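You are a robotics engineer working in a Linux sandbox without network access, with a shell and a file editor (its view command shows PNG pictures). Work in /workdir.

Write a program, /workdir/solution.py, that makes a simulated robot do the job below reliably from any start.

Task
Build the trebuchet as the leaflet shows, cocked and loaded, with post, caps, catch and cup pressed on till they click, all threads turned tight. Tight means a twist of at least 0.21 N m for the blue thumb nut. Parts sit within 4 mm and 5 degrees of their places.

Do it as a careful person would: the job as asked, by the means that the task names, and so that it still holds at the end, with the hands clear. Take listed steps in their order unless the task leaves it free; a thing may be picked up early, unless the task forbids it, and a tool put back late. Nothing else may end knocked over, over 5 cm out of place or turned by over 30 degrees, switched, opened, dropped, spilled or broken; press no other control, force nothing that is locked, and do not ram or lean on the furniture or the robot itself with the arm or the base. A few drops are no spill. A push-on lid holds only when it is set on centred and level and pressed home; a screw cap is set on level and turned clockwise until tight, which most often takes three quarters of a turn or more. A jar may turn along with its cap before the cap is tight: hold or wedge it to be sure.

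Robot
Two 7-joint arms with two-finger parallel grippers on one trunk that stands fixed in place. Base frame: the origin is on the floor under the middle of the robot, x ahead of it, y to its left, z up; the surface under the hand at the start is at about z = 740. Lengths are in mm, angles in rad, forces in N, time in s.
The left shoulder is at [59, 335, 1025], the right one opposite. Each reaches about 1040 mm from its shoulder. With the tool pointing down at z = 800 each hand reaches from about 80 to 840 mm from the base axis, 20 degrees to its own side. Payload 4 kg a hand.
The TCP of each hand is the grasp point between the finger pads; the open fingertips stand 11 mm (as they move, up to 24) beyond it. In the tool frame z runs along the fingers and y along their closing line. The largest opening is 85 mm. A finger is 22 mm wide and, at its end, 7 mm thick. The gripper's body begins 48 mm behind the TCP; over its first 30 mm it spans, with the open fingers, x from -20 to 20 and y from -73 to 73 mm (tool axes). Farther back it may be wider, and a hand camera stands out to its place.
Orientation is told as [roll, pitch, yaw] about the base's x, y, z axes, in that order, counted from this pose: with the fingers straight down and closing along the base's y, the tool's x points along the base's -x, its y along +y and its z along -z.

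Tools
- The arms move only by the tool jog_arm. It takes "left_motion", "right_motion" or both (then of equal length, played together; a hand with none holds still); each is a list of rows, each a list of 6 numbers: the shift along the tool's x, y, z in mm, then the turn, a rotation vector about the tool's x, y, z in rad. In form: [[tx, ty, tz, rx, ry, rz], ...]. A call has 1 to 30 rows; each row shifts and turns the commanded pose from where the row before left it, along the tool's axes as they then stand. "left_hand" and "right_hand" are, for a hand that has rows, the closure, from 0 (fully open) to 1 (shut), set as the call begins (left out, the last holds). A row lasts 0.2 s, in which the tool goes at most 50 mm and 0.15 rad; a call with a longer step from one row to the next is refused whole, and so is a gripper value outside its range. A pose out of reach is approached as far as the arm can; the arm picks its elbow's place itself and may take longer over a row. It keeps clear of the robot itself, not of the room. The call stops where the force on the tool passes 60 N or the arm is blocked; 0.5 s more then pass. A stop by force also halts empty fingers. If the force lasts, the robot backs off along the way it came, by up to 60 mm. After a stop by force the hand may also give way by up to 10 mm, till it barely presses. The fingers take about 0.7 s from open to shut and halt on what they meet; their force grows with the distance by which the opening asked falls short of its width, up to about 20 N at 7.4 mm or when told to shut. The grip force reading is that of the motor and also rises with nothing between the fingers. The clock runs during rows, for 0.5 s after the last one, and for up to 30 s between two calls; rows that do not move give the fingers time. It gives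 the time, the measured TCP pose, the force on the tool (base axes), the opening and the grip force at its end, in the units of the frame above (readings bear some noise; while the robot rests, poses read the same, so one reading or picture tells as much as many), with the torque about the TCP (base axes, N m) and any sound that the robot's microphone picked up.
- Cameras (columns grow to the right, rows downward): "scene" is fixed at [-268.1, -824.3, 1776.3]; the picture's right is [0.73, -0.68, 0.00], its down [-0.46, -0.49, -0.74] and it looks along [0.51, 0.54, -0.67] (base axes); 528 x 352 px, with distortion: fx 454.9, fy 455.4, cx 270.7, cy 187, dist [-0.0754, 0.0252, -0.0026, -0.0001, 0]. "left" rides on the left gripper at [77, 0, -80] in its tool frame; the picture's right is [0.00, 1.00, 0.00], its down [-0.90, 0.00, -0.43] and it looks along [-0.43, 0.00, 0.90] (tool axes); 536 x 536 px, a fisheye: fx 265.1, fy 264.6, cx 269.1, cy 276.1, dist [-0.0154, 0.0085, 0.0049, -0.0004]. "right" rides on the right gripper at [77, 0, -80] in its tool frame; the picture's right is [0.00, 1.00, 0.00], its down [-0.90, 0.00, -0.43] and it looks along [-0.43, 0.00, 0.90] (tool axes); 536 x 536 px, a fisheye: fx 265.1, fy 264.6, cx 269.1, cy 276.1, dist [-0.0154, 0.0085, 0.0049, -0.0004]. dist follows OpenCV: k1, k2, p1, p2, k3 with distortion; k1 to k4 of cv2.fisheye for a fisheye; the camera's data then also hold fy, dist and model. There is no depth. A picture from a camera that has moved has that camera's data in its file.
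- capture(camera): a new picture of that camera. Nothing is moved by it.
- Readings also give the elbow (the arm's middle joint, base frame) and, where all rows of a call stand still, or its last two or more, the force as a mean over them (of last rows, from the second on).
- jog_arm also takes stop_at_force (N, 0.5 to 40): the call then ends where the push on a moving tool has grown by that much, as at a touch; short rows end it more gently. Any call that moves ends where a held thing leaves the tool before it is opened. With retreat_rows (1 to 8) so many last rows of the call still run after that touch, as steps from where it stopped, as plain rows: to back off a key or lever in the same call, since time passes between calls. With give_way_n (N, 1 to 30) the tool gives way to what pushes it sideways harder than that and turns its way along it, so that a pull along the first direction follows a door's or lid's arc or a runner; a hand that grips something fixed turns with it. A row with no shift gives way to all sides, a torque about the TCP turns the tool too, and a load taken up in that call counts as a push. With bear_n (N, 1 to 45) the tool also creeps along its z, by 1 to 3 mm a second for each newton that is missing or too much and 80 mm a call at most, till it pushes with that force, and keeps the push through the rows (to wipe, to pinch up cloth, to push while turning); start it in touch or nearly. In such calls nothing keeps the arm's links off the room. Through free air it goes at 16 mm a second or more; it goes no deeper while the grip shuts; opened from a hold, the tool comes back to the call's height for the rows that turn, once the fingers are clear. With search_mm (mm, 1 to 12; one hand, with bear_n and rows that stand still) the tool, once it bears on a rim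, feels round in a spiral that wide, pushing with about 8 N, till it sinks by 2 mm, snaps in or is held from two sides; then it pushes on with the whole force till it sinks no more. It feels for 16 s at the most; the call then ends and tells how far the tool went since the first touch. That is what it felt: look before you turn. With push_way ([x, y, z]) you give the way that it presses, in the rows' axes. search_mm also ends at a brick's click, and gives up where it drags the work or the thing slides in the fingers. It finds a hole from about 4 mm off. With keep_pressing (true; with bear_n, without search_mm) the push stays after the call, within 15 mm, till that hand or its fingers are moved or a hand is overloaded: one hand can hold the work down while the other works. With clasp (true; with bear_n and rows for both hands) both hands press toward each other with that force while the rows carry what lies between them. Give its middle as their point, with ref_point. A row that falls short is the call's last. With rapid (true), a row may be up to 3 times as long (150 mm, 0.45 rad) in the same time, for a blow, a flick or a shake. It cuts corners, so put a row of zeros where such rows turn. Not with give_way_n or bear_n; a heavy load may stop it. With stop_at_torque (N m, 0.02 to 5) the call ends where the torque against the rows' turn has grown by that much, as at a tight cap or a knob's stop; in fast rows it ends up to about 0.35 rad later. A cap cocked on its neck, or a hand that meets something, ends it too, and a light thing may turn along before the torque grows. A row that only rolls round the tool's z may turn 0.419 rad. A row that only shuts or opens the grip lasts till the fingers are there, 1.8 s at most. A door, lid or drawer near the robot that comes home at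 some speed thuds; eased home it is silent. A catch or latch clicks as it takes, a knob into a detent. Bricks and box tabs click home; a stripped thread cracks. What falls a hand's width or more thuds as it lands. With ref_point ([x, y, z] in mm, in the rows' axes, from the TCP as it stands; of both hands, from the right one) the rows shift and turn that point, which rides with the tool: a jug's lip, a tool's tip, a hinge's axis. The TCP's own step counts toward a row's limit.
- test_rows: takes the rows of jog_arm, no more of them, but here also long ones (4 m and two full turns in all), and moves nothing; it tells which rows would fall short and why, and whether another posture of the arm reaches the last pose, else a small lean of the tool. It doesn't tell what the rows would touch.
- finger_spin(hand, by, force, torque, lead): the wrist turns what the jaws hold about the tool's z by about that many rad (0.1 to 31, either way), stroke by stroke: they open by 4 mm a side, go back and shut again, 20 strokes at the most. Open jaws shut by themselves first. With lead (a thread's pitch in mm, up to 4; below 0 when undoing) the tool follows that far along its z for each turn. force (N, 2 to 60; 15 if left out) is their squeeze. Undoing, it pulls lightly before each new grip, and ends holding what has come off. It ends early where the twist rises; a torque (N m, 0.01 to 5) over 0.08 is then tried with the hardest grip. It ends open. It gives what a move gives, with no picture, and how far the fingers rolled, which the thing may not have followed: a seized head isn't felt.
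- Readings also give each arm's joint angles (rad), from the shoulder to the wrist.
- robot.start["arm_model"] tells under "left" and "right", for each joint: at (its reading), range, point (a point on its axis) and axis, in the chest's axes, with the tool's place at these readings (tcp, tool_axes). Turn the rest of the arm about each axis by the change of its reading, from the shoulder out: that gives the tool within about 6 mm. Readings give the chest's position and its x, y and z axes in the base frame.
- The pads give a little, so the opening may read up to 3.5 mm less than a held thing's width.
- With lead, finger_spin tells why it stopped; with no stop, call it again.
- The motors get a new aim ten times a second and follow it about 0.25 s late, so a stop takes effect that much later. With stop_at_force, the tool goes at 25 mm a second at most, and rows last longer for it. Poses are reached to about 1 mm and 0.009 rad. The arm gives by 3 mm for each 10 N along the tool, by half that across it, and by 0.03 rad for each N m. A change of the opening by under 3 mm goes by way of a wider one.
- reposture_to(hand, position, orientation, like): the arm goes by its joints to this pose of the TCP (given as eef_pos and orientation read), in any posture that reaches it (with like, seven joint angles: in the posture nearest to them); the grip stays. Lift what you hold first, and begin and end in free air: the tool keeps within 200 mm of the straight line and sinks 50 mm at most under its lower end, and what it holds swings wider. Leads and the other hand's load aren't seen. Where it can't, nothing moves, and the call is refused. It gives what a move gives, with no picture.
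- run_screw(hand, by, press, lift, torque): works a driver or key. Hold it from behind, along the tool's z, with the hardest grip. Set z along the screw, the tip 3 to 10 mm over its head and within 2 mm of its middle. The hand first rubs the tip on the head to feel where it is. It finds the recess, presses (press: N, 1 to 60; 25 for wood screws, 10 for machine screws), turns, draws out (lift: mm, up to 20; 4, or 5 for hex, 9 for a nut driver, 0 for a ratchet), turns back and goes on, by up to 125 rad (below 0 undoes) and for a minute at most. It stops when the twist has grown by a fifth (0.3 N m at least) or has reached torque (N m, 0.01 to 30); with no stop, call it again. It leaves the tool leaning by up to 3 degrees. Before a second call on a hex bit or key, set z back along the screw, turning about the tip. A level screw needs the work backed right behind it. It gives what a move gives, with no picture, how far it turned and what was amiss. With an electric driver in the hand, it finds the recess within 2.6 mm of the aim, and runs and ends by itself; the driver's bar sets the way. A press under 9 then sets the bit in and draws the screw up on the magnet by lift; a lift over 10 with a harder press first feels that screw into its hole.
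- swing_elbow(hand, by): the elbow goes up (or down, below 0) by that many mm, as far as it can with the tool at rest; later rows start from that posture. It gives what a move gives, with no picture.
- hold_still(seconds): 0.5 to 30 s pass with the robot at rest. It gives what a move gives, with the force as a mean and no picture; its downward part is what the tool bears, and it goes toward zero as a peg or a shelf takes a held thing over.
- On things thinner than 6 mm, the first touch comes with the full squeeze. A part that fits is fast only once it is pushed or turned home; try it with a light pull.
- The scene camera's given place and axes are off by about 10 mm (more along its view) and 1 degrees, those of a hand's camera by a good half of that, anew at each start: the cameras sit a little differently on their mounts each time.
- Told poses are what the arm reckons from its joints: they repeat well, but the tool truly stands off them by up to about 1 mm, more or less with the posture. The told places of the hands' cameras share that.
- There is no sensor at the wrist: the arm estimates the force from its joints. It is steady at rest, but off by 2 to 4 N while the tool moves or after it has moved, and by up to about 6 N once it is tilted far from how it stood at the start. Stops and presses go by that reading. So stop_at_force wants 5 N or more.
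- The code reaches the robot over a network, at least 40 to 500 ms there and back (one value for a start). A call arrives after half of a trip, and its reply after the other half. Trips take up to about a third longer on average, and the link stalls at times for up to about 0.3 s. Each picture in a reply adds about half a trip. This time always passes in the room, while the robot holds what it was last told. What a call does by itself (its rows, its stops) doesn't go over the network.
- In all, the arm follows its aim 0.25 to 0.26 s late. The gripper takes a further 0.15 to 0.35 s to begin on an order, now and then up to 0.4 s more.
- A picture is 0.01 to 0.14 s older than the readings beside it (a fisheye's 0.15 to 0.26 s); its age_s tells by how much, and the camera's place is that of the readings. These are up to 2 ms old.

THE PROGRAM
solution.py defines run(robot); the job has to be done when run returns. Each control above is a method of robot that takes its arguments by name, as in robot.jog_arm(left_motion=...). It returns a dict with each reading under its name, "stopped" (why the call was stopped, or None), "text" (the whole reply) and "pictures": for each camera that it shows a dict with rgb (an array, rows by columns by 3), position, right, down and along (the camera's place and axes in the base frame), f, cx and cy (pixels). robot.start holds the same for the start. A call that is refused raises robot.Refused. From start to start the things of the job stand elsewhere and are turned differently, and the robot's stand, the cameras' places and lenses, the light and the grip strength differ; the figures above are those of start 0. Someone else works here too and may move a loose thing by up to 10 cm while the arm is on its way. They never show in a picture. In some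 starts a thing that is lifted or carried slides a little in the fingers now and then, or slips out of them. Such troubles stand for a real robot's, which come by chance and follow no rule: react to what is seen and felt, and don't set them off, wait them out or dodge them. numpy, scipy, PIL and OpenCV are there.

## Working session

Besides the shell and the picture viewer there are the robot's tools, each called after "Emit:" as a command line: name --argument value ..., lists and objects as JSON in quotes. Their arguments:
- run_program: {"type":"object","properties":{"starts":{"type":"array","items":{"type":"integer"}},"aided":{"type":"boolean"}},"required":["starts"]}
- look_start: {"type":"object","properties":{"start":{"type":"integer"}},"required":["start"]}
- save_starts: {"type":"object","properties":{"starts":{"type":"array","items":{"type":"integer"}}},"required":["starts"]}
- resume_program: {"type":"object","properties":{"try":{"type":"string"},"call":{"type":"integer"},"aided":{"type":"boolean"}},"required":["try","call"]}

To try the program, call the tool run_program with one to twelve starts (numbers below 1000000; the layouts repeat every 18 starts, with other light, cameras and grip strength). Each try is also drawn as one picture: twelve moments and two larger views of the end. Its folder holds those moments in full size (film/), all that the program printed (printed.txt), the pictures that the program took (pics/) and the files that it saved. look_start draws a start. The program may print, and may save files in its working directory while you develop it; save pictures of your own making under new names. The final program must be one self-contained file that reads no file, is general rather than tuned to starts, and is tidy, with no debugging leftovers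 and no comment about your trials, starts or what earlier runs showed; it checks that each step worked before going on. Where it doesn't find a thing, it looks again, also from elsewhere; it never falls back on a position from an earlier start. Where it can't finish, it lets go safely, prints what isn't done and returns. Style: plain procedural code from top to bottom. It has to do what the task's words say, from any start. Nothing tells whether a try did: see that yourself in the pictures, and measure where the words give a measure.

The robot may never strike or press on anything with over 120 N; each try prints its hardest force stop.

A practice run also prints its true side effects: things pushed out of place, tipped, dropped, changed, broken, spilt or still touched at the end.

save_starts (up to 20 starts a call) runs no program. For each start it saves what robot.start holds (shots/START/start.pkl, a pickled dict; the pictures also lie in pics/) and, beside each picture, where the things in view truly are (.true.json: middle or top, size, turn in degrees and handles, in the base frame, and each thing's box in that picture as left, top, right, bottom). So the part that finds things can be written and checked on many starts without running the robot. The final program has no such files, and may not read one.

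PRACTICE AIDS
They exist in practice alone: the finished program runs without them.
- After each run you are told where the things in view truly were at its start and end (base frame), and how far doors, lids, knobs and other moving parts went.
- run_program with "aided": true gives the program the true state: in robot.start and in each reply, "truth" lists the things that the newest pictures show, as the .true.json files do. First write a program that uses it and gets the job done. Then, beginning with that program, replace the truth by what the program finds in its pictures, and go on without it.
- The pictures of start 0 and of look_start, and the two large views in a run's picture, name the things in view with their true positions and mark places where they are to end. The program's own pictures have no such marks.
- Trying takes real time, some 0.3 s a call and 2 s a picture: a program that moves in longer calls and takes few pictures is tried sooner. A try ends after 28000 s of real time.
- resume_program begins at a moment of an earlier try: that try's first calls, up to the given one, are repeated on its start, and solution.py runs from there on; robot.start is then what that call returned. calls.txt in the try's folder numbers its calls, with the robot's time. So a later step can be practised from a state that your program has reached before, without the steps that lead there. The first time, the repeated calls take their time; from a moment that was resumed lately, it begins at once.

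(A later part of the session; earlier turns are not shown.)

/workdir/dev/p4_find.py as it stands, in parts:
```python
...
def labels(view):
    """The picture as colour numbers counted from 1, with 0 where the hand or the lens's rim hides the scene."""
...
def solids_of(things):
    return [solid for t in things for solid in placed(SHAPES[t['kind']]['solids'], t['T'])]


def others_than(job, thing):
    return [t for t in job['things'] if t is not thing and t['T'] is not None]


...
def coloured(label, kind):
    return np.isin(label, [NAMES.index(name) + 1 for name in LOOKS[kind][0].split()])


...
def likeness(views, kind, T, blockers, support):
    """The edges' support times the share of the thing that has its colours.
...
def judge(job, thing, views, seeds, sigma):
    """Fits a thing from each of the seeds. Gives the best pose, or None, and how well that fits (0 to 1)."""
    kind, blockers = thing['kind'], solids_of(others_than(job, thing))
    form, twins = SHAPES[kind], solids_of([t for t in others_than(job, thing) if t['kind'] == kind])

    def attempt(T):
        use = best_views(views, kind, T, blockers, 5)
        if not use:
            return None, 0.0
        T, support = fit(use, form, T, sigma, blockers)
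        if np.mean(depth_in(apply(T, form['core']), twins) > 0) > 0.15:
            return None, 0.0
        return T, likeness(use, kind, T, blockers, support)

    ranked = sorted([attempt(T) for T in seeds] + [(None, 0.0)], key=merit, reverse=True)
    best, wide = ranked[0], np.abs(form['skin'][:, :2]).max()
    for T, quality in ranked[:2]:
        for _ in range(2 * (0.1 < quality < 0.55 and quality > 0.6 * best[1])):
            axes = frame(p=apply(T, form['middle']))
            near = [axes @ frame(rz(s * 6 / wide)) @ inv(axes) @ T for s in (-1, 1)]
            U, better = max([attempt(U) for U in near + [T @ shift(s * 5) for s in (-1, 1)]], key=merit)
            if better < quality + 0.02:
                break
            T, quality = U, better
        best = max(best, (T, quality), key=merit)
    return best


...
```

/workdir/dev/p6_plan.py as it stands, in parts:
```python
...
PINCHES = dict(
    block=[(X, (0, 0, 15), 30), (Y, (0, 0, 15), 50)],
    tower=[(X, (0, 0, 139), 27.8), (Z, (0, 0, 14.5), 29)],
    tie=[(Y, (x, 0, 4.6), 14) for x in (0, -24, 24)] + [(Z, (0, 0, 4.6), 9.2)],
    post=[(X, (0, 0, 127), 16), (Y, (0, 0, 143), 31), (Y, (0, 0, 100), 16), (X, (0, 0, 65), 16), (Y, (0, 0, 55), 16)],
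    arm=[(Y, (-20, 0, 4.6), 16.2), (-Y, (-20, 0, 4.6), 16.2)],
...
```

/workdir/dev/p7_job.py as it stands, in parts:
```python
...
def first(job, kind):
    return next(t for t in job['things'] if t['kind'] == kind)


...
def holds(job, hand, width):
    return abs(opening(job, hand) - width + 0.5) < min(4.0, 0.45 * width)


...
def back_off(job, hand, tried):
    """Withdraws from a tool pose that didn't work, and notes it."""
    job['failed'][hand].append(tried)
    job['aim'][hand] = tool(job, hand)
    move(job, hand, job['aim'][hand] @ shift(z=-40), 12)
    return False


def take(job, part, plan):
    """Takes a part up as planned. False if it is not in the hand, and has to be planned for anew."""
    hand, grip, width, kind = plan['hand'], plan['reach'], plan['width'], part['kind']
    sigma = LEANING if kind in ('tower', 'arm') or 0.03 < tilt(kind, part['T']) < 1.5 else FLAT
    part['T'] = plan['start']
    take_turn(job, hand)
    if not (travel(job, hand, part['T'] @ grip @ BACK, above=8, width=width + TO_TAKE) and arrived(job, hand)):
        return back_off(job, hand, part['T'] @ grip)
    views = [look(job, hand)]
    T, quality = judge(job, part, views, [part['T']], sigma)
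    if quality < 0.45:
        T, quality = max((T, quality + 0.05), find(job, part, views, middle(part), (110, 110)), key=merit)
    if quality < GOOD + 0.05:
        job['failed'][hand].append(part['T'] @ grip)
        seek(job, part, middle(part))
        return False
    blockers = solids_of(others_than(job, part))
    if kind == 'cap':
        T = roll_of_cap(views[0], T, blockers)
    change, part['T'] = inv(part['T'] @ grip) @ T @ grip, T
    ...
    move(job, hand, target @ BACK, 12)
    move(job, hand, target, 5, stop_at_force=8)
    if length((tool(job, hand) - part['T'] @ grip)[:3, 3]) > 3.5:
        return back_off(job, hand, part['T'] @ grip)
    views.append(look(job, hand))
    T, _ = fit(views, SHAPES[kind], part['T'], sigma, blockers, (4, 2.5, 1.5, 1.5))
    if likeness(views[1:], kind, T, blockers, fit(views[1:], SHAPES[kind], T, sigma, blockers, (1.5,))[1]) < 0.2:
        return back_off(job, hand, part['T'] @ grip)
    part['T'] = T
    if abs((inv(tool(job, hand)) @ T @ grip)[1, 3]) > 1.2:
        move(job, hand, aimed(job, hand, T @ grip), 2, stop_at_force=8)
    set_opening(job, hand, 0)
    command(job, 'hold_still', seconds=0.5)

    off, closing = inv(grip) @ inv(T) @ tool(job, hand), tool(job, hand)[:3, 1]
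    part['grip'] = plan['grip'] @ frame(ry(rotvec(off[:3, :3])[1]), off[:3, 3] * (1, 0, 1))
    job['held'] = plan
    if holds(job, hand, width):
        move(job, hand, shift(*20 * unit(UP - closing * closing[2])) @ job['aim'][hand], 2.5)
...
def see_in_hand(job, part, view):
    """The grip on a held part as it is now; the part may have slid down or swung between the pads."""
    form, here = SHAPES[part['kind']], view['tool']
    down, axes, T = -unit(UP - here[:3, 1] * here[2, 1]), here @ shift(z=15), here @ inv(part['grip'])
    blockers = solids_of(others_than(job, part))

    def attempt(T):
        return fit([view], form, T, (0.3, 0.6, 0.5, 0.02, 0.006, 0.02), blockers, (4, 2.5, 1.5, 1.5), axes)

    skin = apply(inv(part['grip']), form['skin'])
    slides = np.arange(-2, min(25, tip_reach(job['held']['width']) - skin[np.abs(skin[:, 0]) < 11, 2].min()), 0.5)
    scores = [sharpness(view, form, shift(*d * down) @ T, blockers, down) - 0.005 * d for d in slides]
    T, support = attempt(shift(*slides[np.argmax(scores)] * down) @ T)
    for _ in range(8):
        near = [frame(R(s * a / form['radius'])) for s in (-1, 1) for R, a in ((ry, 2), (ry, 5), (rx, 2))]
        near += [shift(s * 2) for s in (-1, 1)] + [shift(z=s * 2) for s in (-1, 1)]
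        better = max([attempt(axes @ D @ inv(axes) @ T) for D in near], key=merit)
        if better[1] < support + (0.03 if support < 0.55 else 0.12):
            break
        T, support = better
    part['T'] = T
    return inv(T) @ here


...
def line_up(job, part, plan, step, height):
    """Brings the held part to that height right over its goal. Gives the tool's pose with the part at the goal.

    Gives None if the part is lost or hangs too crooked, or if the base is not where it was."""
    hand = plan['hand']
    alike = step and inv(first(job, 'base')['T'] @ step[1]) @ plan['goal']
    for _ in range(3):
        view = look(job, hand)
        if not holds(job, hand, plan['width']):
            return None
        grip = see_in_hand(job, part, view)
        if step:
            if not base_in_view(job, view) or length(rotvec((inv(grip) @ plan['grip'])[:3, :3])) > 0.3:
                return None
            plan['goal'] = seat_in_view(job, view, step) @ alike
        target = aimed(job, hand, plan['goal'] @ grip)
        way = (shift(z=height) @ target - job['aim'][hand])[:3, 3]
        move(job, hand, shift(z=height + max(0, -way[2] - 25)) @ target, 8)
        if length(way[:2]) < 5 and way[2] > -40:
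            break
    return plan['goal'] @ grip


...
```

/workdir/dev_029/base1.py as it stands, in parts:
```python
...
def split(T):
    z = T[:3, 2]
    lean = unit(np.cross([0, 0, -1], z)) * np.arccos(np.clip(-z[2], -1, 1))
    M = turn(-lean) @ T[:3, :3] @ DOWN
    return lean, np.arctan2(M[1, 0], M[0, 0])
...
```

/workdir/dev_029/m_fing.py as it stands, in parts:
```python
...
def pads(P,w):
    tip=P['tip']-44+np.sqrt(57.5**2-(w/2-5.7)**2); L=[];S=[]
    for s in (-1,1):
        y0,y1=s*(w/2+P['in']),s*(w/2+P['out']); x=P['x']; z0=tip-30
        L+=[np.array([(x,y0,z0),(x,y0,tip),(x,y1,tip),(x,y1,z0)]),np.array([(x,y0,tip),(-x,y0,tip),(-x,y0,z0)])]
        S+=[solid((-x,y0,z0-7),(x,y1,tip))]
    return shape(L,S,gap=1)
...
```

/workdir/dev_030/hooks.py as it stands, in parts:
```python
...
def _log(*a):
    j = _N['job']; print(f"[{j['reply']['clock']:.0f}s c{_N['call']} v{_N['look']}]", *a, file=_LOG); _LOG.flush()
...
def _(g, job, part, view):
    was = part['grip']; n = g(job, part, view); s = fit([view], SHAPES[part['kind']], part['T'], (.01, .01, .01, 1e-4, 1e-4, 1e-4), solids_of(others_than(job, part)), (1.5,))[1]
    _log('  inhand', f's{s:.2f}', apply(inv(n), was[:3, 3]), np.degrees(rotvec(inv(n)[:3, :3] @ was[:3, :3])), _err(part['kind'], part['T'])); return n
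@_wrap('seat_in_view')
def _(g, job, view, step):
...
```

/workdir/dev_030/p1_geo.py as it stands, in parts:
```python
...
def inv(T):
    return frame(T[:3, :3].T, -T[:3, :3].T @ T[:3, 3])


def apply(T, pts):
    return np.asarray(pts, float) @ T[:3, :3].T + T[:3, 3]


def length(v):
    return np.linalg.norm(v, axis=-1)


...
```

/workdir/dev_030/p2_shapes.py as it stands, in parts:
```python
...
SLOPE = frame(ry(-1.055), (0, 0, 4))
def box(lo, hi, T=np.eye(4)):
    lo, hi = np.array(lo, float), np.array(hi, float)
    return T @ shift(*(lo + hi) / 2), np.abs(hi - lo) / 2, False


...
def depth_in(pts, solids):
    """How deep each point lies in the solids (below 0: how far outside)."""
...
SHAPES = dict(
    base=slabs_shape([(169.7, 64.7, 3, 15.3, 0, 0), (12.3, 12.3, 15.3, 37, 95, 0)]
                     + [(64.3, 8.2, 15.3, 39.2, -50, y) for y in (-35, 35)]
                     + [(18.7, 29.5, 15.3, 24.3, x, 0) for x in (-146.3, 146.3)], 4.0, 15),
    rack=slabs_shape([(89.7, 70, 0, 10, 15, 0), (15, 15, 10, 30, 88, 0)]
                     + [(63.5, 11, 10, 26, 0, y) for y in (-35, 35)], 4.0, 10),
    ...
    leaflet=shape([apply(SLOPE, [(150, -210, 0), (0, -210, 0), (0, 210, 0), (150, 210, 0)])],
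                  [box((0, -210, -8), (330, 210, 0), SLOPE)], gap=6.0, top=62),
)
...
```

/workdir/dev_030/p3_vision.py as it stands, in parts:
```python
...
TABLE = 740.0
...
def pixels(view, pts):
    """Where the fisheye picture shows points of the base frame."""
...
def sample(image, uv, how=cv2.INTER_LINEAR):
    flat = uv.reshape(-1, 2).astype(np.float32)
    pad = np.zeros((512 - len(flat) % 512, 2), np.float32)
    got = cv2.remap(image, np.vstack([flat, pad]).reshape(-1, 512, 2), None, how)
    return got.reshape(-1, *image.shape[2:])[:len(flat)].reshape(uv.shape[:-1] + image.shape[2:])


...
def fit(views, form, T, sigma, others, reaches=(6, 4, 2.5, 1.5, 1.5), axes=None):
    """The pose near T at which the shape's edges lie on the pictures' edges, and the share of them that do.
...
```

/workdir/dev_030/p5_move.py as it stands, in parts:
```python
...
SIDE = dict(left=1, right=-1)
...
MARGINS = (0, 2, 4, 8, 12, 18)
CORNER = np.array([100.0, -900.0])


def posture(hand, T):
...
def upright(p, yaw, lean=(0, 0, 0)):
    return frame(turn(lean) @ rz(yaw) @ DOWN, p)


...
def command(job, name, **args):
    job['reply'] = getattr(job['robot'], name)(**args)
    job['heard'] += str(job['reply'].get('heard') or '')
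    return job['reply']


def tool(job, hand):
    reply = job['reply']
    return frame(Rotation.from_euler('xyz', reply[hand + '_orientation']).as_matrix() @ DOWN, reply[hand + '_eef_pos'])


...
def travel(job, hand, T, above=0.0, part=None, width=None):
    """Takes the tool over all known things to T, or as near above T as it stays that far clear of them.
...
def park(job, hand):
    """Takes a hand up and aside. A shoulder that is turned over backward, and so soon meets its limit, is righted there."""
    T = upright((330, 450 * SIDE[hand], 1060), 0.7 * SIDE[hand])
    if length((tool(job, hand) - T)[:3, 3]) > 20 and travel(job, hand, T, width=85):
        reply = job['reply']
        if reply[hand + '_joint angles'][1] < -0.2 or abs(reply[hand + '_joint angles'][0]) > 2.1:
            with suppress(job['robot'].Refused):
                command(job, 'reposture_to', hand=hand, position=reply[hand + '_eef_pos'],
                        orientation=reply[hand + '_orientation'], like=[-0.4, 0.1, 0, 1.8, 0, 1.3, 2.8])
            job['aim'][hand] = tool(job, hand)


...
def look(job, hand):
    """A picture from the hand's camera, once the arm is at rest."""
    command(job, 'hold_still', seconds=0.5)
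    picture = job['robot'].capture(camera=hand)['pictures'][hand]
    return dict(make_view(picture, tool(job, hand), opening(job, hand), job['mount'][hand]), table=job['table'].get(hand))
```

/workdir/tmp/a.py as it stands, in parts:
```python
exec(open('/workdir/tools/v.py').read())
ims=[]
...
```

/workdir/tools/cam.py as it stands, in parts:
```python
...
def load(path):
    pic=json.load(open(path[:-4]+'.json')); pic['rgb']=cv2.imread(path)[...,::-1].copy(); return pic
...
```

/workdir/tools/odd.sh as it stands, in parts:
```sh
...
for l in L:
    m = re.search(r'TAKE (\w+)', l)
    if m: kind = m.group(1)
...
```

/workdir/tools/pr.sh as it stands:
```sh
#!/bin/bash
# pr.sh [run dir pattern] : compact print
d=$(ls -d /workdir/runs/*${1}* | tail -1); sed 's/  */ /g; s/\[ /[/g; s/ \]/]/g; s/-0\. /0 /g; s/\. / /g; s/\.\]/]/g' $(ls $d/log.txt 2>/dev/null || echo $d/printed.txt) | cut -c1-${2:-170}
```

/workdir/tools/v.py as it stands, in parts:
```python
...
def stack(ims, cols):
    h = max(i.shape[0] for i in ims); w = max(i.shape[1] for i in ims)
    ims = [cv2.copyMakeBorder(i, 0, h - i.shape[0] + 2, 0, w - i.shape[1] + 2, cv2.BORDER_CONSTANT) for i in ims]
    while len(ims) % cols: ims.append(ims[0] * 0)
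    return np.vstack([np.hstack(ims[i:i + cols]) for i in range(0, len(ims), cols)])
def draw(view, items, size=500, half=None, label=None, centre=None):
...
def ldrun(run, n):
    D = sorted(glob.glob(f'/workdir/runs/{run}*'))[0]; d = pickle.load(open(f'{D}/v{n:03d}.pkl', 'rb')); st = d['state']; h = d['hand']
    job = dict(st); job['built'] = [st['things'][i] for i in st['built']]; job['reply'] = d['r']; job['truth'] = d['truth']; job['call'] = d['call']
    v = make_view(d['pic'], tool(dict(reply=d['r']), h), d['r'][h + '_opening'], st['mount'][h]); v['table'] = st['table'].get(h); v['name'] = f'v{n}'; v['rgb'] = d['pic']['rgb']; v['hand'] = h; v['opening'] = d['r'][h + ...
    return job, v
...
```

```bash
cd /workdir; python3 - <<'E'
import glob,pickle,os,numpy as np
np.set_printoptions(precision=1,suppress=True,linewidth=200)
seen=set()
for f in sorted(glob.glob('runs/0[23]*/ls.pkl')):
    s=f.split('start')[1].split('/')[0]
    if s in seen: continue
    seen.add(s)
    r=pickle.load(open(f,'rb')).get('r')
    if not r or 'left_joint angles' not in r: continue
    out=[]
    for h in ('left','right'):
        j=np.array(r[h+'_joint angles'])
        odd = j[6]<1.5 or j[1]<-0.2 or abs(j[0])>2.1 or abs(j[4])>1
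        out.append(f"{h[0]}{j}{'*' if odd else ''}")
    if any('*' in o for o in out): print(s,*out, r['left_orientation'])
print(len(seen))
E
grep -h reposture runs/03[01]*/log.txt | cut -c1-100 | wc -l; grep -c reposture runs/03[01]*/log.txt | grep -v ':0'
```

```text
45 l[ 0.7  0.3 -0.1  1.5  0.   1.4  2.4] r[ 2.1 -0.7  1.4  1.6  0.7  1.7  2.4]* [0.0, 0.0, 0.0]
58 l[ 0.3  0.4 -0.4  1.2  0.1  1.5  2.4] r[ 0.5  0.3  1.   1.5 -0.3  1.5 -2.6]* [0.0, 0.0, 0.0]
62 l[ 0.8  0.5  1.3  1.6 -0.5  1.4 -2.5]* r[ 0.1  0.4 -0.6  1.5  0.2  1.3  2.4] [0.0, -0.002, -0.002]
35
7
runs/030_start44/log.txt:1
runs/030_start45/log.txt:1
runs/031_start54/log.txt:2
runs/031_start55/log.txt:1
runs/031_start56/log.txt:1
runs/031_start62/log.txt:1
```

```bash
cd /workdir; python3 - <<'E'
import glob,pickle,os,numpy as np
np.set_printoptions(precision=2,suppress=True,linewidth=200)
for run,h in (('031_start58','right'),('031_start62','left'),('030_start45','right'),('030_start44','left'),('030_start44','right')):
    print(run,h); last=None; k=0
    for f in sorted(glob.glob(f'runs/{run}/v*.pkl')):
        r=pickle.load(open(f,'rb'))['r']; j=np.array(r[h+'_joint angles'])
        parked=np.linalg.norm(np.array(r[h+'_eef_pos'])-(330,450*(1 if h=='left' else -1),1060))<20
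        if last is None or np.abs(j-last).max()>0.05:
            if k<9 or parked: print('  ',f[-8:-4],'P' if parked else ' ',j,r[h+'_eef_pos'],round(r[h+'_orientation'][2],2)); k+=1
        last=j
        if k>15: break
E
grep -h reposture runs/030_start4[45]/log.txt runs/031_start{56,62}/log.txt | cut -c1-140
```

```text
031_start58 right
   v001 P [ 1.2   0.27  1.97  1.87 -0.25  1.38 -3.01] [330.1, -450.2, 1061.0] -0.7
   v006   [ 0.53  0.56  1.36  1.64 -0.56  1.4  -2.76] [459.4, -463.4, 1010.1] -0.53
   v007   [ 1.18  0.54  1.32  1.72 -0.54  1.31 -2.89] [448.8, -203.2, 989.8] -0.0
   v008   [ 1.06  1.24  2.13  1.68 -1.13  2.05 -3.06] [462.2, -195.4, 987.0] -0.75
   v012   [ 1.09  1.33  1.66  1.55 -1.33  1.65 -2.66] [541.0, -116.6, 831.8] -0.01
   v013 P [ 0.72  0.78  2.15  1.86 -0.64  1.74 -2.37] [330.1, -451.3, 1057.9] -0.7
   v015   [ 0.97  1.11  2.05  2.01 -0.94  1.76 -2.57] [398.6, -314.0, 951.1] -0.64
   v016   [ 0.83  1.33  2.27  2.01 -1.    2.05 -3.06] [396.3, -315.2, 950.0] -1.33
   v018   [ 0.65  1.27  1.77  2.08 -1.22  1.59 -2.27] [428.4, -408.8, 835.3] -0.58
031_start62 left
   v001   [ 0.52  0.73  1.43  1.49 -0.72  1.54 -2.77] [512.1, 440.2, 1009.8] 0.53
   v002   [ 1.07  0.73  1.39  1.53 -0.72  1.48 -2.81] [502.7, 180.9, 990.1] 0.0
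   v003   [ 1.    1.23  2.04  1.49 -1.23  2.04 -3.07] [513.0, 173.6, 988.2] 0.58
   v006 P [ 0.79  0.71  2.12  1.87 -0.59  1.68 -2.46] [328.6, 449.5, 1059.9] 0.7
   v013   [ 0.75  1.22  2.29  1.93 -0.92  2.05 -3.06] [391.0, 351.3, 996.4] 1.4
   v014   [ 0.98  1.38  1.69  1.33 -1.42  1.72 -2.78] [591.6, 102.4, 830.1] 0.0
   v015   [ 1.56  1.41  1.81  1.76 -1.36  1.77 -3.06] [378.3, -10.9, 834.6] 0.17
   v016   [ 1.57  1.5   1.73  1.82 -1.46  1.7  -3.04] [378.5, -8.2, 774.5] 0.17
   v017 P [ 0.8   0.68  2.08  1.86 -0.58  1.64 -2.49] [331.0, 451.0, 1057.7] 0.7
   v022 P [ 0.8   0.68  2.1   1.87 -0.58  1.65 -2.48] [329.8, 450.6, 1058.9] 0.7
   v042 P [ 0.79  0.71  2.11  1.86 -0.6   1.67 -2.45] [330.5, 450.7, 1059.9] 0.69
   v055 P [ 0.79  0.71  2.11  1.87 -0.59  1.67 -2.45] [330.5, 450.3, 1059.1] 0.7
030_start45 right
   v001 P [-0.27 -0.03  0.15  1.84  0.    1.32  2.86] [329.6, -450.0, 1060.8] -0.7
   v006   [-0.48  0.31 -0.03  1.61  0.    1.22  3.07] [440.5, -514.3, 1010.1] -0.52
   v007   [-0.06  0.24 -0.32  1.78  0.08  1.13  2.85] [430.2, -253.8, 990.6] -0.0
   v008   [ 0.18  0.31 -0.07  1.69  0.02  1.14  1.32] [461.1, -233.7, 985.7] -1.57
   v009   [-0.19  0.46  0.21  1.34 -0.1   1.35  1.27] [530.5, -483.8, 1020.2] -2.27
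   v010   [ 0.31  0.2   0.26  1.79 -0.05  1.16 -0.03] [430.8, -294.1, 1000.9] 3.14
   v011   [ 0.48  0.61  0.19  1.78 -0.16  0.76 -0.21] [486.5, -169.8, 830.4] 3.14
   v012   [-0.06  0.79 -0.65  1.62  0.57  0.93  2.34] [526.9, -170.0, 830.5] -0.0
   v013 P [-1.02 -0.01 -0.59  1.82 -0.    1.33  2.88] [330.9, -449.9, 1060.0] -0.7
   v029 P [-1.7   0.48 -1.8   1.82  0.47  1.46  2.25] [328.3, -451.6, 1057.5] -0.7
   v057 P [-1.02 -0.01 -0.58  1.82 -0.01  1.33  2.88] [329.6, -449.0, 1059.9] -0.7
030_start44 left
   v001   [-0.9   0.66 -1.17  1.44  0.61  1.43  2.35] [509.2, 446.6, 1010.0] 0.52
   v002   [-0.35  0.7  -1.21  1.5   0.66  1.4   2.25] [498.9, 186.2, 989.7] 0.0
   v003   [-0.1   0.61 -0.76  1.39  0.43  1.31  0.89] [529.5, 166.3, 984.8] 1.57
   v004   [-0.45  0.66 -0.58  1.11  0.34  1.46  0.8 ] [598.9, 416.0, 1019.4] 2.27
   v005   [-0.08  0.42 -0.45  1.52  0.19  1.24 -0.41] [499.2, 226.2, 1000.0] -3.14
   v006 P [-0.96 -0.01 -0.53  1.82 -0.01  1.33  2.88] [330.3, 450.3, 1059.9] 0.7
   v013   [ 0.38  0.77 -0.09  1.46  0.08  0.92 -0.49] [551.0, 102.8, 828.0] 3.14
   v014   [ 0.01  1.   -0.84  1.28  0.75  1.18  2.24] [591.3, 103.4, 830.1] 0.0
   v015   [ 0.8   0.62 -0.02  1.74  0.01  0.78 -0.99] [379.1, -8.8, 834.7] -2.97
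   v019 P [-1.07 -0.02 -0.63  1.83 -0.01  1.32  2.88] [328.5, 448.5, 1060.1] 0.7
   v067 P [-0.55 -0.02 -0.13  1.83  0.    1.33  2.86] [330.3, 450.0, 1061.7] 0.7
   v077 P [-0.71 -0.02 -0.28  1.83 -0.01  1.32  2.87] [329.0, 448.8, 1060.0] 0.7
030_start44 right
   v001 P [-0.07 -0.03  0.34  1.85  0.01  1.33  2.85] [330.3, -449.8, 1060.1] -0.7
   v006   [ 0.2   0.37  0.17  1.52 -0.07  1.26  2.6 ] [509.0, -294.2, 1010.0] -0.53
   v007   [ 0.58  0.56 -0.02  1.26  0.01  1.31  2.54] [498.9, -34.1, 989.7] -0.0
   v008   [ 0.75  0.67  0.33  1.12 -0.2   1.38  1.11] [529.6, -14.3, 984.3] -1.57
   v009   [ 0.39  0.61  0.53  1.15 -0.3   1.45  0.96] [599.2, -264.1, 1019.7] -2.27
   v010   [ 0.95  0.57  0.74  1.35 -0.39  1.36 -0.21] [499.6, -73.6, 1000.4] 3.14
   v011   [ 0.93  0.98  0.63  1.13 -0.55  1.19 -0.32] [550.9, 42.8, 829.6] 3.14
   v012   [ 0.58  1.   -0.07  0.94  0.06  1.2   2.5 ] [591.1, 41.9, 828.9] 0.0
   v013 P [-0.13 -0.02  0.28  1.84  0.01  1.33  2.85] [332.2, -450.1, 1059.7] -0.7
   v023 P [ 0.59 -0.08  0.97  1.87  0.06  1.32  2.8 ] [330.3, -451.2, 1058.6] -0.7
   v071 P [-0.24 -0.03  0.18  1.84  0.    1.32  2.86] [330.1, -449.2, 1058.8] -0.7
[663s c342 v70]    > reposture_to {'hand': 'right', 'position': [330.2, -449.2, 1058.6], 'orientation': [0.002, 0.0, -0.701], 'like': [-0.4,
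[13s c3 v0]    > reposture_to {'hand': 'right', 'position': [329.7, -449.8, 1060.9], 'orientation': [0.005, -0.002, -0.7], 'like': [-0.4, 0.
[459s c239 v48]    > reposture_to {'hand': 'right', 'position': [330.4, -449.3, 1060.7], 'orientation': [0.002, 0.007, -0.7], 'like': [-0.4,
[395s c194 v46]    > reposture_to {'hand': 'right', 'position': [329.9, -450.3, 1058.9], 'orientation': [0.002, 0.0, -0.698], 'like': [-0.4,
```

```bash
cd /workdir; cat > dev/t_inhand.py <<'E'
exec(open('/workdir/tools/v.py').read())
import re
out={}
for d in sorted(glob.glob('/workdir/runs/03[01]*'))[int(sys.argv[1])::2]:
    run=os.path.basename(d); kind=None
    for l in open(d+'/log.txt'):
        m=re.search(r'TAKE (\w+)',l)
        if m: kind=m.group(1)
        m=re.search(r' v(\d+)\]\s+inhand s([\d.]+)',l)
        if not m: continue
        job,v=ldrun(run,int(m.group(1)))
        c=[t for t in job['things'] if t['kind']==kind and 'grip' in t and t['T'] is not None and not any(t is b for b in job['built'])]
        if len(c)!=1: continue
        part=c[0]; job['held']=dict(width=v['opening'])
        see_in_hand(job,part,v); bl=solids_of(others_than(job,part))
        s=fit([v],SHAPES[kind],part['T'],(.01,.01,.01,1e-4,1e-4,1e-4),bl,(1.5,))[1]
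        pts=apply(part['T'],SHAPES[kind]['core']); lab=sample(labels(v),pixels(v,pts),cv2.INTER_NEAREST); lab=lab[lab>0]
        out.setdefault(kind,[]).append((round(float(likeness([v],kind,part['T'],bl,s)),2),round(s,2),round(float(coloured(lab,kind).mean()),2) if len(lab) else None,len(lab),run[4:].replace('start',''),int(m.group(1))))
for k,r in out.items(): print(k,len(r),'median',np.median([x[0] for x in r]),sorted(r,key=lambda x:x[0])[:3])
E
time (python3 dev/t_inhand.py 0 > tmp/i0.txt 2>&1 & python3 dev/t_inhand.py 1 > tmp/i1.txt 2>&1; wait); cat tmp/i0.txt tmp/i1.txt | sort
```

```text
arm 10 median 0.58 [(0.39, 0.72, 0.54, 79, '53', 45), (0.4, 0.72, 0.58, 76, '70', 58), (0.41, 0.73, 0.54, 76, '51', 45)]
arm 13 median 0.48 [(0.08, 0.25, 0.34, 108, '60', 59), (0.38, 0.71, 0.55, 82, '63', 73), (0.44, 0.75, 0.49, 75, '50', 57)]
ball 8 median 0.725 [(0.65, 0.7, 0.95, 117, '53', 83), (0.67, 0.72, 0.96, 117, '51', 83), (0.71, 0.78, 0.94, 117, '37', 85)]
ball 8 median 0.75 [(0.32, 0.33, 0.99, 117, '44', 83), (0.68, 0.76, 0.91, 116, '66', 110), (0.73, 0.82, 0.92, 116, '36', 86)]
block 26 median 0.72 [(0.42, 0.72, 0.6, 110, '55', 18), (0.53, 0.79, 0.57, 109, '59', 29), (0.61, 0.79, 0.8, 99, '59', 33)]
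block 33 median 0.73 [(0.41, 0.68, 0.61, 110, '47', 24), (0.54, 0.57, 0.98, 102, '58', 31), (0.57, 0.81, 0.63, 100, '36', 21)]
cap 19 median 0.76 [(0.63, 0.68, 0.96, 94, '70', 71), (0.65, 0.68, 1.0, 72, '37', 57), (0.66, 0.69, 1.0, 93, '53', 53)]
cap 35 median 0.72 [(0.38, 0.61, 0.65, 93, '52', 83), (0.38, 0.58, 0.67, 85, '52', 99), (0.42, 0.62, 0.7, 93, '52', 93)]
catch 13 median 0.48 [(0.01, 0.7, None, 0, '63', 91), (0.21, 0.74, 1.0, 10, '41', 51), (0.34, 0.66, 1.0, 17, '41', 52)]
catch 9 median 0.48 [(0.2, 0.72, 1.0, 10, '37', 49), (0.35, 0.79, 1.0, 15, '42', 50), (0.35, 0.79, 1.0, 15, '51', 49)]
cup 11 median 0.86 [(0.75, 0.77, 1.0, 114, '45', 85), (0.8, 0.82, 1.0, 109, '70', 128), (0.81, 0.83, 1.0, 110, '53', 79)]
cup 8 median 0.87 [(0.82, 0.84, 1.0, 113, '36', 82), (0.86, 0.88, 1.0, 114, '41', 82), (0.86, 0.88, 1.0, 111, '44', 79)]
disc 26 median 0.655 [(0.4, 0.56, 0.73, 112, '66', 78), (0.52, 0.71, 0.75, 114, '41', 68), (0.54, 0.65, 0.86, 113, '63', 111)]
disc 28 median 0.66 [(0.36, 0.64, 0.58, 113, '53', 65), (0.42, 0.73, 0.59, 113, '53', 61), (0.55, 0.61, 0.93, 114, '64', 97)]
nut 10 median 0.5449999999999999 [(0.0, 0.25, 0.0, 110, '63', 123), (0.0, 0.3, 0.0, 107, '63', 124), (0.24, 0.64, 0.32, 111, '66', 100)]
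nut 8 median 0.625 [(0.26, 0.65, 0.29, 107, '48', 86), (0.38, 0.67, 0.58, 106, '53', 73), (0.55, 0.7, 0.81, 108, '64', 111)]
post 10 median 0.55 [(0.33, 0.69, 0.41, 91, '56', 41), (0.46, 0.75, 0.62, 91, '50', 44), (0.49, 0.77, 0.63, 83, '47', 44)]
post 9 median 0.53 [(0.32, 0.68, 0.42, 99, '64', 65), (0.43, 0.74, 0.47, 95, '70', 54), (0.45, 0.75, 0.38, 88, '51', 41)]
tie 19 median 0.56 [(0.47, 0.66, 0.74, 85, '45', 43), (0.47, 0.62, 0.78, 91, '62', 77), (0.5, 0.68, 0.75, 102, '37', 33)]
tie 21 median 0.59 [(0.49, 0.68, 0.74, 100, '36', 33), (0.49, 0.7, 0.73, 97, '63', 50), (0.52, 0.64, 0.85, 92, '44', 33)]
tower 20 median 0.67 [(0.6, 0.66, 0.93, 110, '36', 25), (0.61, 0.64, 0.97, 110, '47', 28), (0.62, 0.66, 0.96, 110, '36', 29)]
tower 23 median 0.66 [(0.58, 0.64, 0.93, 111, '57', 30), (0.59, 0.65, 0.93, 115, '62', 67), (0.59, 0.65, 0.94, 114, '64', 34)]
real	1m48.186s
user	3m18.539s
sys	0m7.711s
```

```bash
cd /workdir; tools/pr.sh 031_start60 150 | awk '/TAKE arm/{f=1} /TAKE catch/{f=0} f' | grep -v 'down free' | head -40; cat > tmp/a.py <<'E'
exec(open('/workdir/tools/v.py').read())
ims=[]
for run,n,kind in (('031_start60',59,'arm'),('030_start44',83,'ball')):
    job,v=ldrun(run,n); part=first(job,kind); job['held']=dict(width=v['opening']); see_in_hand(job,part,v)
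    ims.append(draw(v,[(SHAPES[kind],part['T'],[])],600,268 if kind=='arm' else None))
cv2.imwrite('tmp/a.png',stack(ims,2))
E
python3 tmp/a.py
```

```text
[409s c193 v42] TAKE arm left cost3.4 w16.2 tips[-17.9 0 -3.1] [776.1 96.5 773.9] y-91 t15.6 
[419s c197 v43] judge arm 1 1 q0.83 [778.4 72.9 753.1] y-91 t1.8 err[-0.4 -0.9 1.2]
[431s c204 v44] taken 16.4 [0.2 0 -0.7]
[433s c205 v44] DROP 0.33 [774 97.7 872]
[435s c206 v44] > jog_arm {'left_hand': 0.7488262910798122} heard: thud
[436s c207 v44] PUT False
[462s c221 v47] judge arm 3 7 q0.42 [823.9 56.6 740.9] y-93 t6.3 err[-4.1 -18.3 -1.1] tilt2
[462s c221 v47] SEEK None
[488s c232 v50] judge arm 3 7 q0.66 [823.6 73.9 741.8] y-93 t1.6 err[-0.7 -1 -0.1] tilt2
[488s c232 v50] SEEK None
[512s c243 v53] judge arm 3 8 q0.64 [823.4 73.7 741.3] y-93 t1.4 err[-1 -1.2 -0.5] tilt2
[512s c243 v53] SEEK None
[536s c254 v56] judge arm 3 7 q0.45 [823.3 63.2 741.6] y-93 t1.3 err[-2.4 -11.7 -0.2] tilt2
[536s c254 v56] SEEK None
[536s c254 v56] TAKE arm left cost10.1 w16.2 tips[-17.9 0 11] [821.7 98.2 769.8] y86 t46.0 
[555s c258 v57] judge arm 1 1 q0.44 [823.9 62 741.2] y-93 t1.3 err[-1.6 -13.2 -0.7] tilt2
[555s c258 v57] judge arm 1 6 q0.23 [819.5 49 752.6] y87 t0.0 err[-5.5 -26.2 10.8] tilt2
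[569s c265 v58] taken 16.8 [0.3 0 -0.4]
[575s c268 v59] inhand s0.25 [-1.4 -0.4 -1.2] [0.4 0.1 0.1] err[-2.5 -13 1.7] tilt8
[575s c268 v59] base NOFIT err[-0.7 -2.2 2.1]
[575s c268 v59] PUT False
[579s c269 v59] PUT False
[607s c284 v62] judge arm 3 10 q0.40 [779.5 44 752] y85 t1.5 err[-1.8 -28.1 0.2]
[665s c315 v72] judge arm 13 5 q0.61 [781.8 70 752.8] y-95 t0.4 
[665s c315 v72] SEEK None
[665s c315 v72] TAKE arm left cost4.7 w16.2 tips[-12.1 0 -1.6] [780.7 88.6 774.6] y-94 t17.9 
[687s c319 v73] judge arm 1 1 q0.62 [782.4 70.3 752.7] y-94 t0.8 err[0.1 -1.7 0.8]
[701s c326 v74] taken 16.4 [0.9 0 -1.8]
[707s c329 v75] inhand s0.90 [0.2 -0.6 -0.5] [-1.4 -0.1 0.4] err[-0.7 -0.9 0.7] tilt3
[719s c336 v76] judge arm 1 1 q0.84 [646.4 43.9 900.3] y-89 t0.3 err[-0.5 0.1 -0.5]
[719s c336 v76] IS_SEATED True
[719s c336 v76] DROPTEST arm dropped ok 310
```

View /workdir/tmp/a.png

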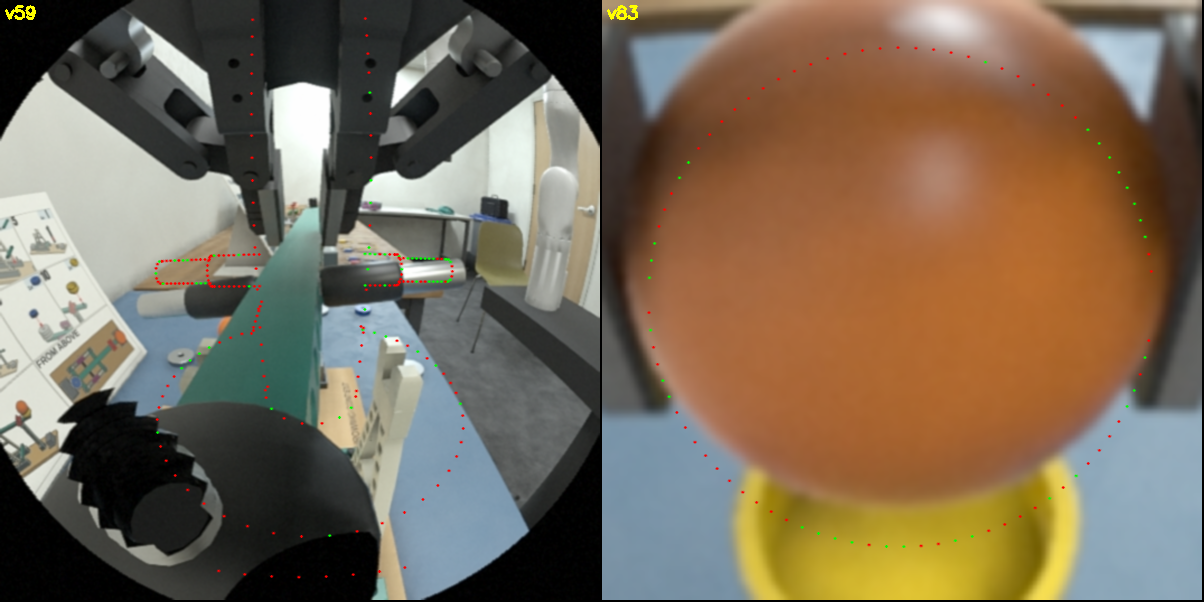

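```bash
cd /workdir; cp -r dev dev_031; python3 - <<'E'
import re
def sub(f,a,b):
    s=open(f).read(); assert s.count(a)==1,(f,a,s.count(a)); open(f,'w').write(s.replace(a,b))
sub('dev/p5_move.py','''    """Takes a hand up and aside. A shoulder that is turned over backward, and so soon meets its limit, is righted there."""
    T = upright((330, 450 * SIDE[hand], 1060), 0.7 * SIDE[hand])
    if length((tool(job, hand) - T)[:3, 3]) > 20 and travel(job, hand, T, width=85):
        reply = job['reply']
        if reply[hand + '_joint angles'][1] < -0.2 or abs(reply[hand + '_joint angles'][0]) > 2.1:
            with suppress(job['robot'].Refused):
                command(job, 'reposture_to', hand=hand, position=reply[hand + '_eef_pos'],
                        orientation=reply[hand + '_orientation'], like=[-0.4, 0.1, 0, 1.8, 0, 1.3, 2.8])
            job['aim'][hand] = tool(job, hand)
''','''    """Takes a hand up and aside. An arm that is twisted, and so would soon meet a joint's limit, is righted there."""
    place, yaw = [330, 450 * SIDE[hand], 1060], 0.7 * SIDE[hand]
    if length(tool(job, hand)[:3, 3] - place) > 20:
        travel(job, hand, upright(place, yaw), width=85)
    twisted = np.abs(np.subtract(job['reply'][hand + '_joint angles'], AT_EASE)) > (1.7, 0.45, 1.9, 1, 1, 1, 1.2)
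    if twisted.any() and length(tool(job, hand)[:3, 3] - place) < 100:
        with suppress(job['robot'].Refused):
            command(job, 'reposture_to', hand=hand, position=place, orientation=[0, 0, yaw], like=AT_EASE)
        job['aim'][hand] = tool(job, hand)
''')
sub('dev/p5_move.py','''CORNER = np.array([100.0, -900.0])
''','''CORNER = np.array([100.0, -900.0])
AT_EASE = [-0.4, 0.1, 0, 1.8, 0, 1.3, 2.8]
''')
sub('dev/p7_job.py','''        return back_off(job, hand, part['T'] @ grip)
    views = [look(job, hand)]
''','''        back_off(job, hand, part['T'] @ grip)
        park(job, hand)
        return False
    views = [look(job, hand)]
''')
sub('dev/p7_job.py','''    """The grip on a held part as it is now; the part may have slid down or swung between the pads."""''','''    """The grip on a held part, which may have slid or swung between the pads. None if it is not seen there."""''')
sub('dev/p7_job.py','''np.arange(-2, min(25,''','''np.arange(-10, min(25,''')
sub('dev/p7_job.py','''blockers, down) - 0.005 * d for d in slides]''','''blockers, down) - max(0.005 * d, -0.015 * d) for d in slides]''')
sub('dev/p7_job.py','''    part['T'] = T
    return inv(T) @ here
''','''    part['T'] = T
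    return inv(T) @ here if support > 0.42 or likeness([view], part['kind'], T, blockers, support) > 0.15 else None
''')
sub('dev/p7_job.py','''        if not holds(job, hand, plan['width']):
            return None
        grip = see_in_hand(job, part, view)
''','''        grip = see_in_hand(job, part, view) if holds(job, hand, plan['width']) else None
        if grip is None:
            return None
''')
sub('dev/p4_find.py','''    form, twins = SHAPES[kind], solids_of([t for t in others_than(job, thing) if t['kind'] == kind])
''','''    form, taken = SHAPES[kind], solids_of([t for t in others_than(job, thing) if t['kind'] in (kind, 'leaflet')])
''')
sub('dev/p4_find.py','''        if np.mean(depth_in(apply(T, form['core']), twins) > 0) > 0.15:
''','''        core = apply(T, form['core'])
        if np.mean(depth_in(core, taken) > 0) > 0.15 or kind in PINCHES and core[:, 2].min() < TABLE - 2.5:
''')
sub('dev/p2_shapes.py','box((0, -210, -8), (330, 210, 0), SLOPE)','box((0, -210, -120), (330, 210, 0), SLOPE)')
sub('dev/hooks.py','''    was = part['grip']; n = g(job, part, view); s =''','''    was = part['grip']; n = g(job, part, view)
    if n is None: _log('  inhand NOFIT'); return n
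    s =''')
E
sed -n 1,72p dev/p2_shapes.py; grep -n SLOPE dev/*.py
```

```text
# ---------------------------------------------------------------- shapes
# A shape has points along its edges, rods and balls whose outline depends on the view, and solids (boxes or upright
# cylinders) that hide and collide. Its core points lie inside the solids and its skin points on them. It is sought
# by its colour up to the height top.
XZ = frame(rx(np.pi / 2))
YZ = frame(np.array([[0, 0, 1.0], [1, 0, 0], [0, 1, 0]]))
SLOPE = frame(ry(-1.055), (0, 0, 4))


def box(lo, hi, T=np.eye(4)):
    lo, hi = np.array(lo, float), np.array(hi, float)
    return T @ shift(*(lo + hi) / 2), np.abs(hi - lo) / 2, False


def slab(hx, hy, z0, z1, x=0.0, y=0.0):
    return box((x - hx, y - hy, z0), (x + hx, y + hy, z1))


def drum(r, z0, z1, x=0.0, T=np.eye(4)):
    return box((x - r, -r, z0), (x + r, r, z1), T)[:2] + (True,)


def placed(solids, T):
    return [(T @ S, half, is_round) for S, half, is_round in solids]


def solid_points(solids, gap, inset=None):
    """Points on the solids, or with an inset, in them."""
    out = []
    for S, half, is_round in solids:
        half = half if inset is None else np.maximum(half - inset, 1e-3)
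        counts = np.ceil(2 * half / gap - 0.01).astype(int) + 1
        p = grid(*[np.linspace(-1, 1, n) if n > 1 else [0.0] for n in counts]).reshape(-1, 3)
        if inset is None:
            p = p[np.abs(p).max(1) == 1]
        if is_round:
            p[:, :2] *= (np.abs(p[:, :2]).max(1) / (length(p[:, :2]) + 1e-9))[:, None]
        out.append(apply(S, p * half))
    return np.vstack(out)


def depth_in(pts, solids):
    """How deep each point lies in the solids (below 0: how far outside)."""
    best = np.full(len(pts), -np.inf)
    for S, half, is_round in solids:
        p = np.abs((pts - S[:3, 3]) @ S[:3, :3])
        if is_round:
            p[:, :2] = length(p[:, :2])[:, None]
        best = np.maximum(best, (half - p).min(1))
    return best


def shape(lines, solids, rods=(), gap=1.5, top=np.inf):
    pts, tan = [np.zeros((0, 3))], [np.zeros((0, 3))]
    for line in lines:
        for a, b in zip(line[:-1], line[1:]):
            n = max(1, int(length(b - a) / gap + 0.13))
            pts.append(a + np.outer((np.arange(n) + 0.5) / n, b - a))
            tan.append(np.tile(unit(b - a), (n, 1)))
    skin = solid_points(solids, 1.4)
    core = solid_points(solids, 2.5 * gap, 2.5)
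    core = np.random.default_rng(0).permutation(core[core[:, 2] < top])[:120]
    return dict(pts=np.vstack(pts), tan=np.vstack(tan), rods=list(rods), solids=solids, skin=skin, core=core, top=top,
                middle=(skin.min(0) + skin.max(0)) / 2, radius=length(np.ptp(skin, axis=0)) / 2)


def loop(poly, z, T=np.eye(4)):
    return apply(T, [(x, y, z) for x, y in list(poly) + [poly[0]]])


def oblong(hx, hy, x=0.0, y=0.0):
    return [(x - hx, y - hy), (x + hx, y - hy), (x + hx, y + hy), (x - hx, y + hy)]
dev/p2_shapes.py:7:SLOPE = frame(ry(-1.055), (0, 0, 4))
dev/p2_shapes.py:165:    leaflet=shape([apply(SLOPE, [(150, -210, 0), (0, -210, 0), (0, 210, 0), (150, 210, 0)])],
dev/p2_shapes.py:166:                  [box((0, -210, -120), (330, 210, 0), SLOPE)], gap=6.0, top=62),
```

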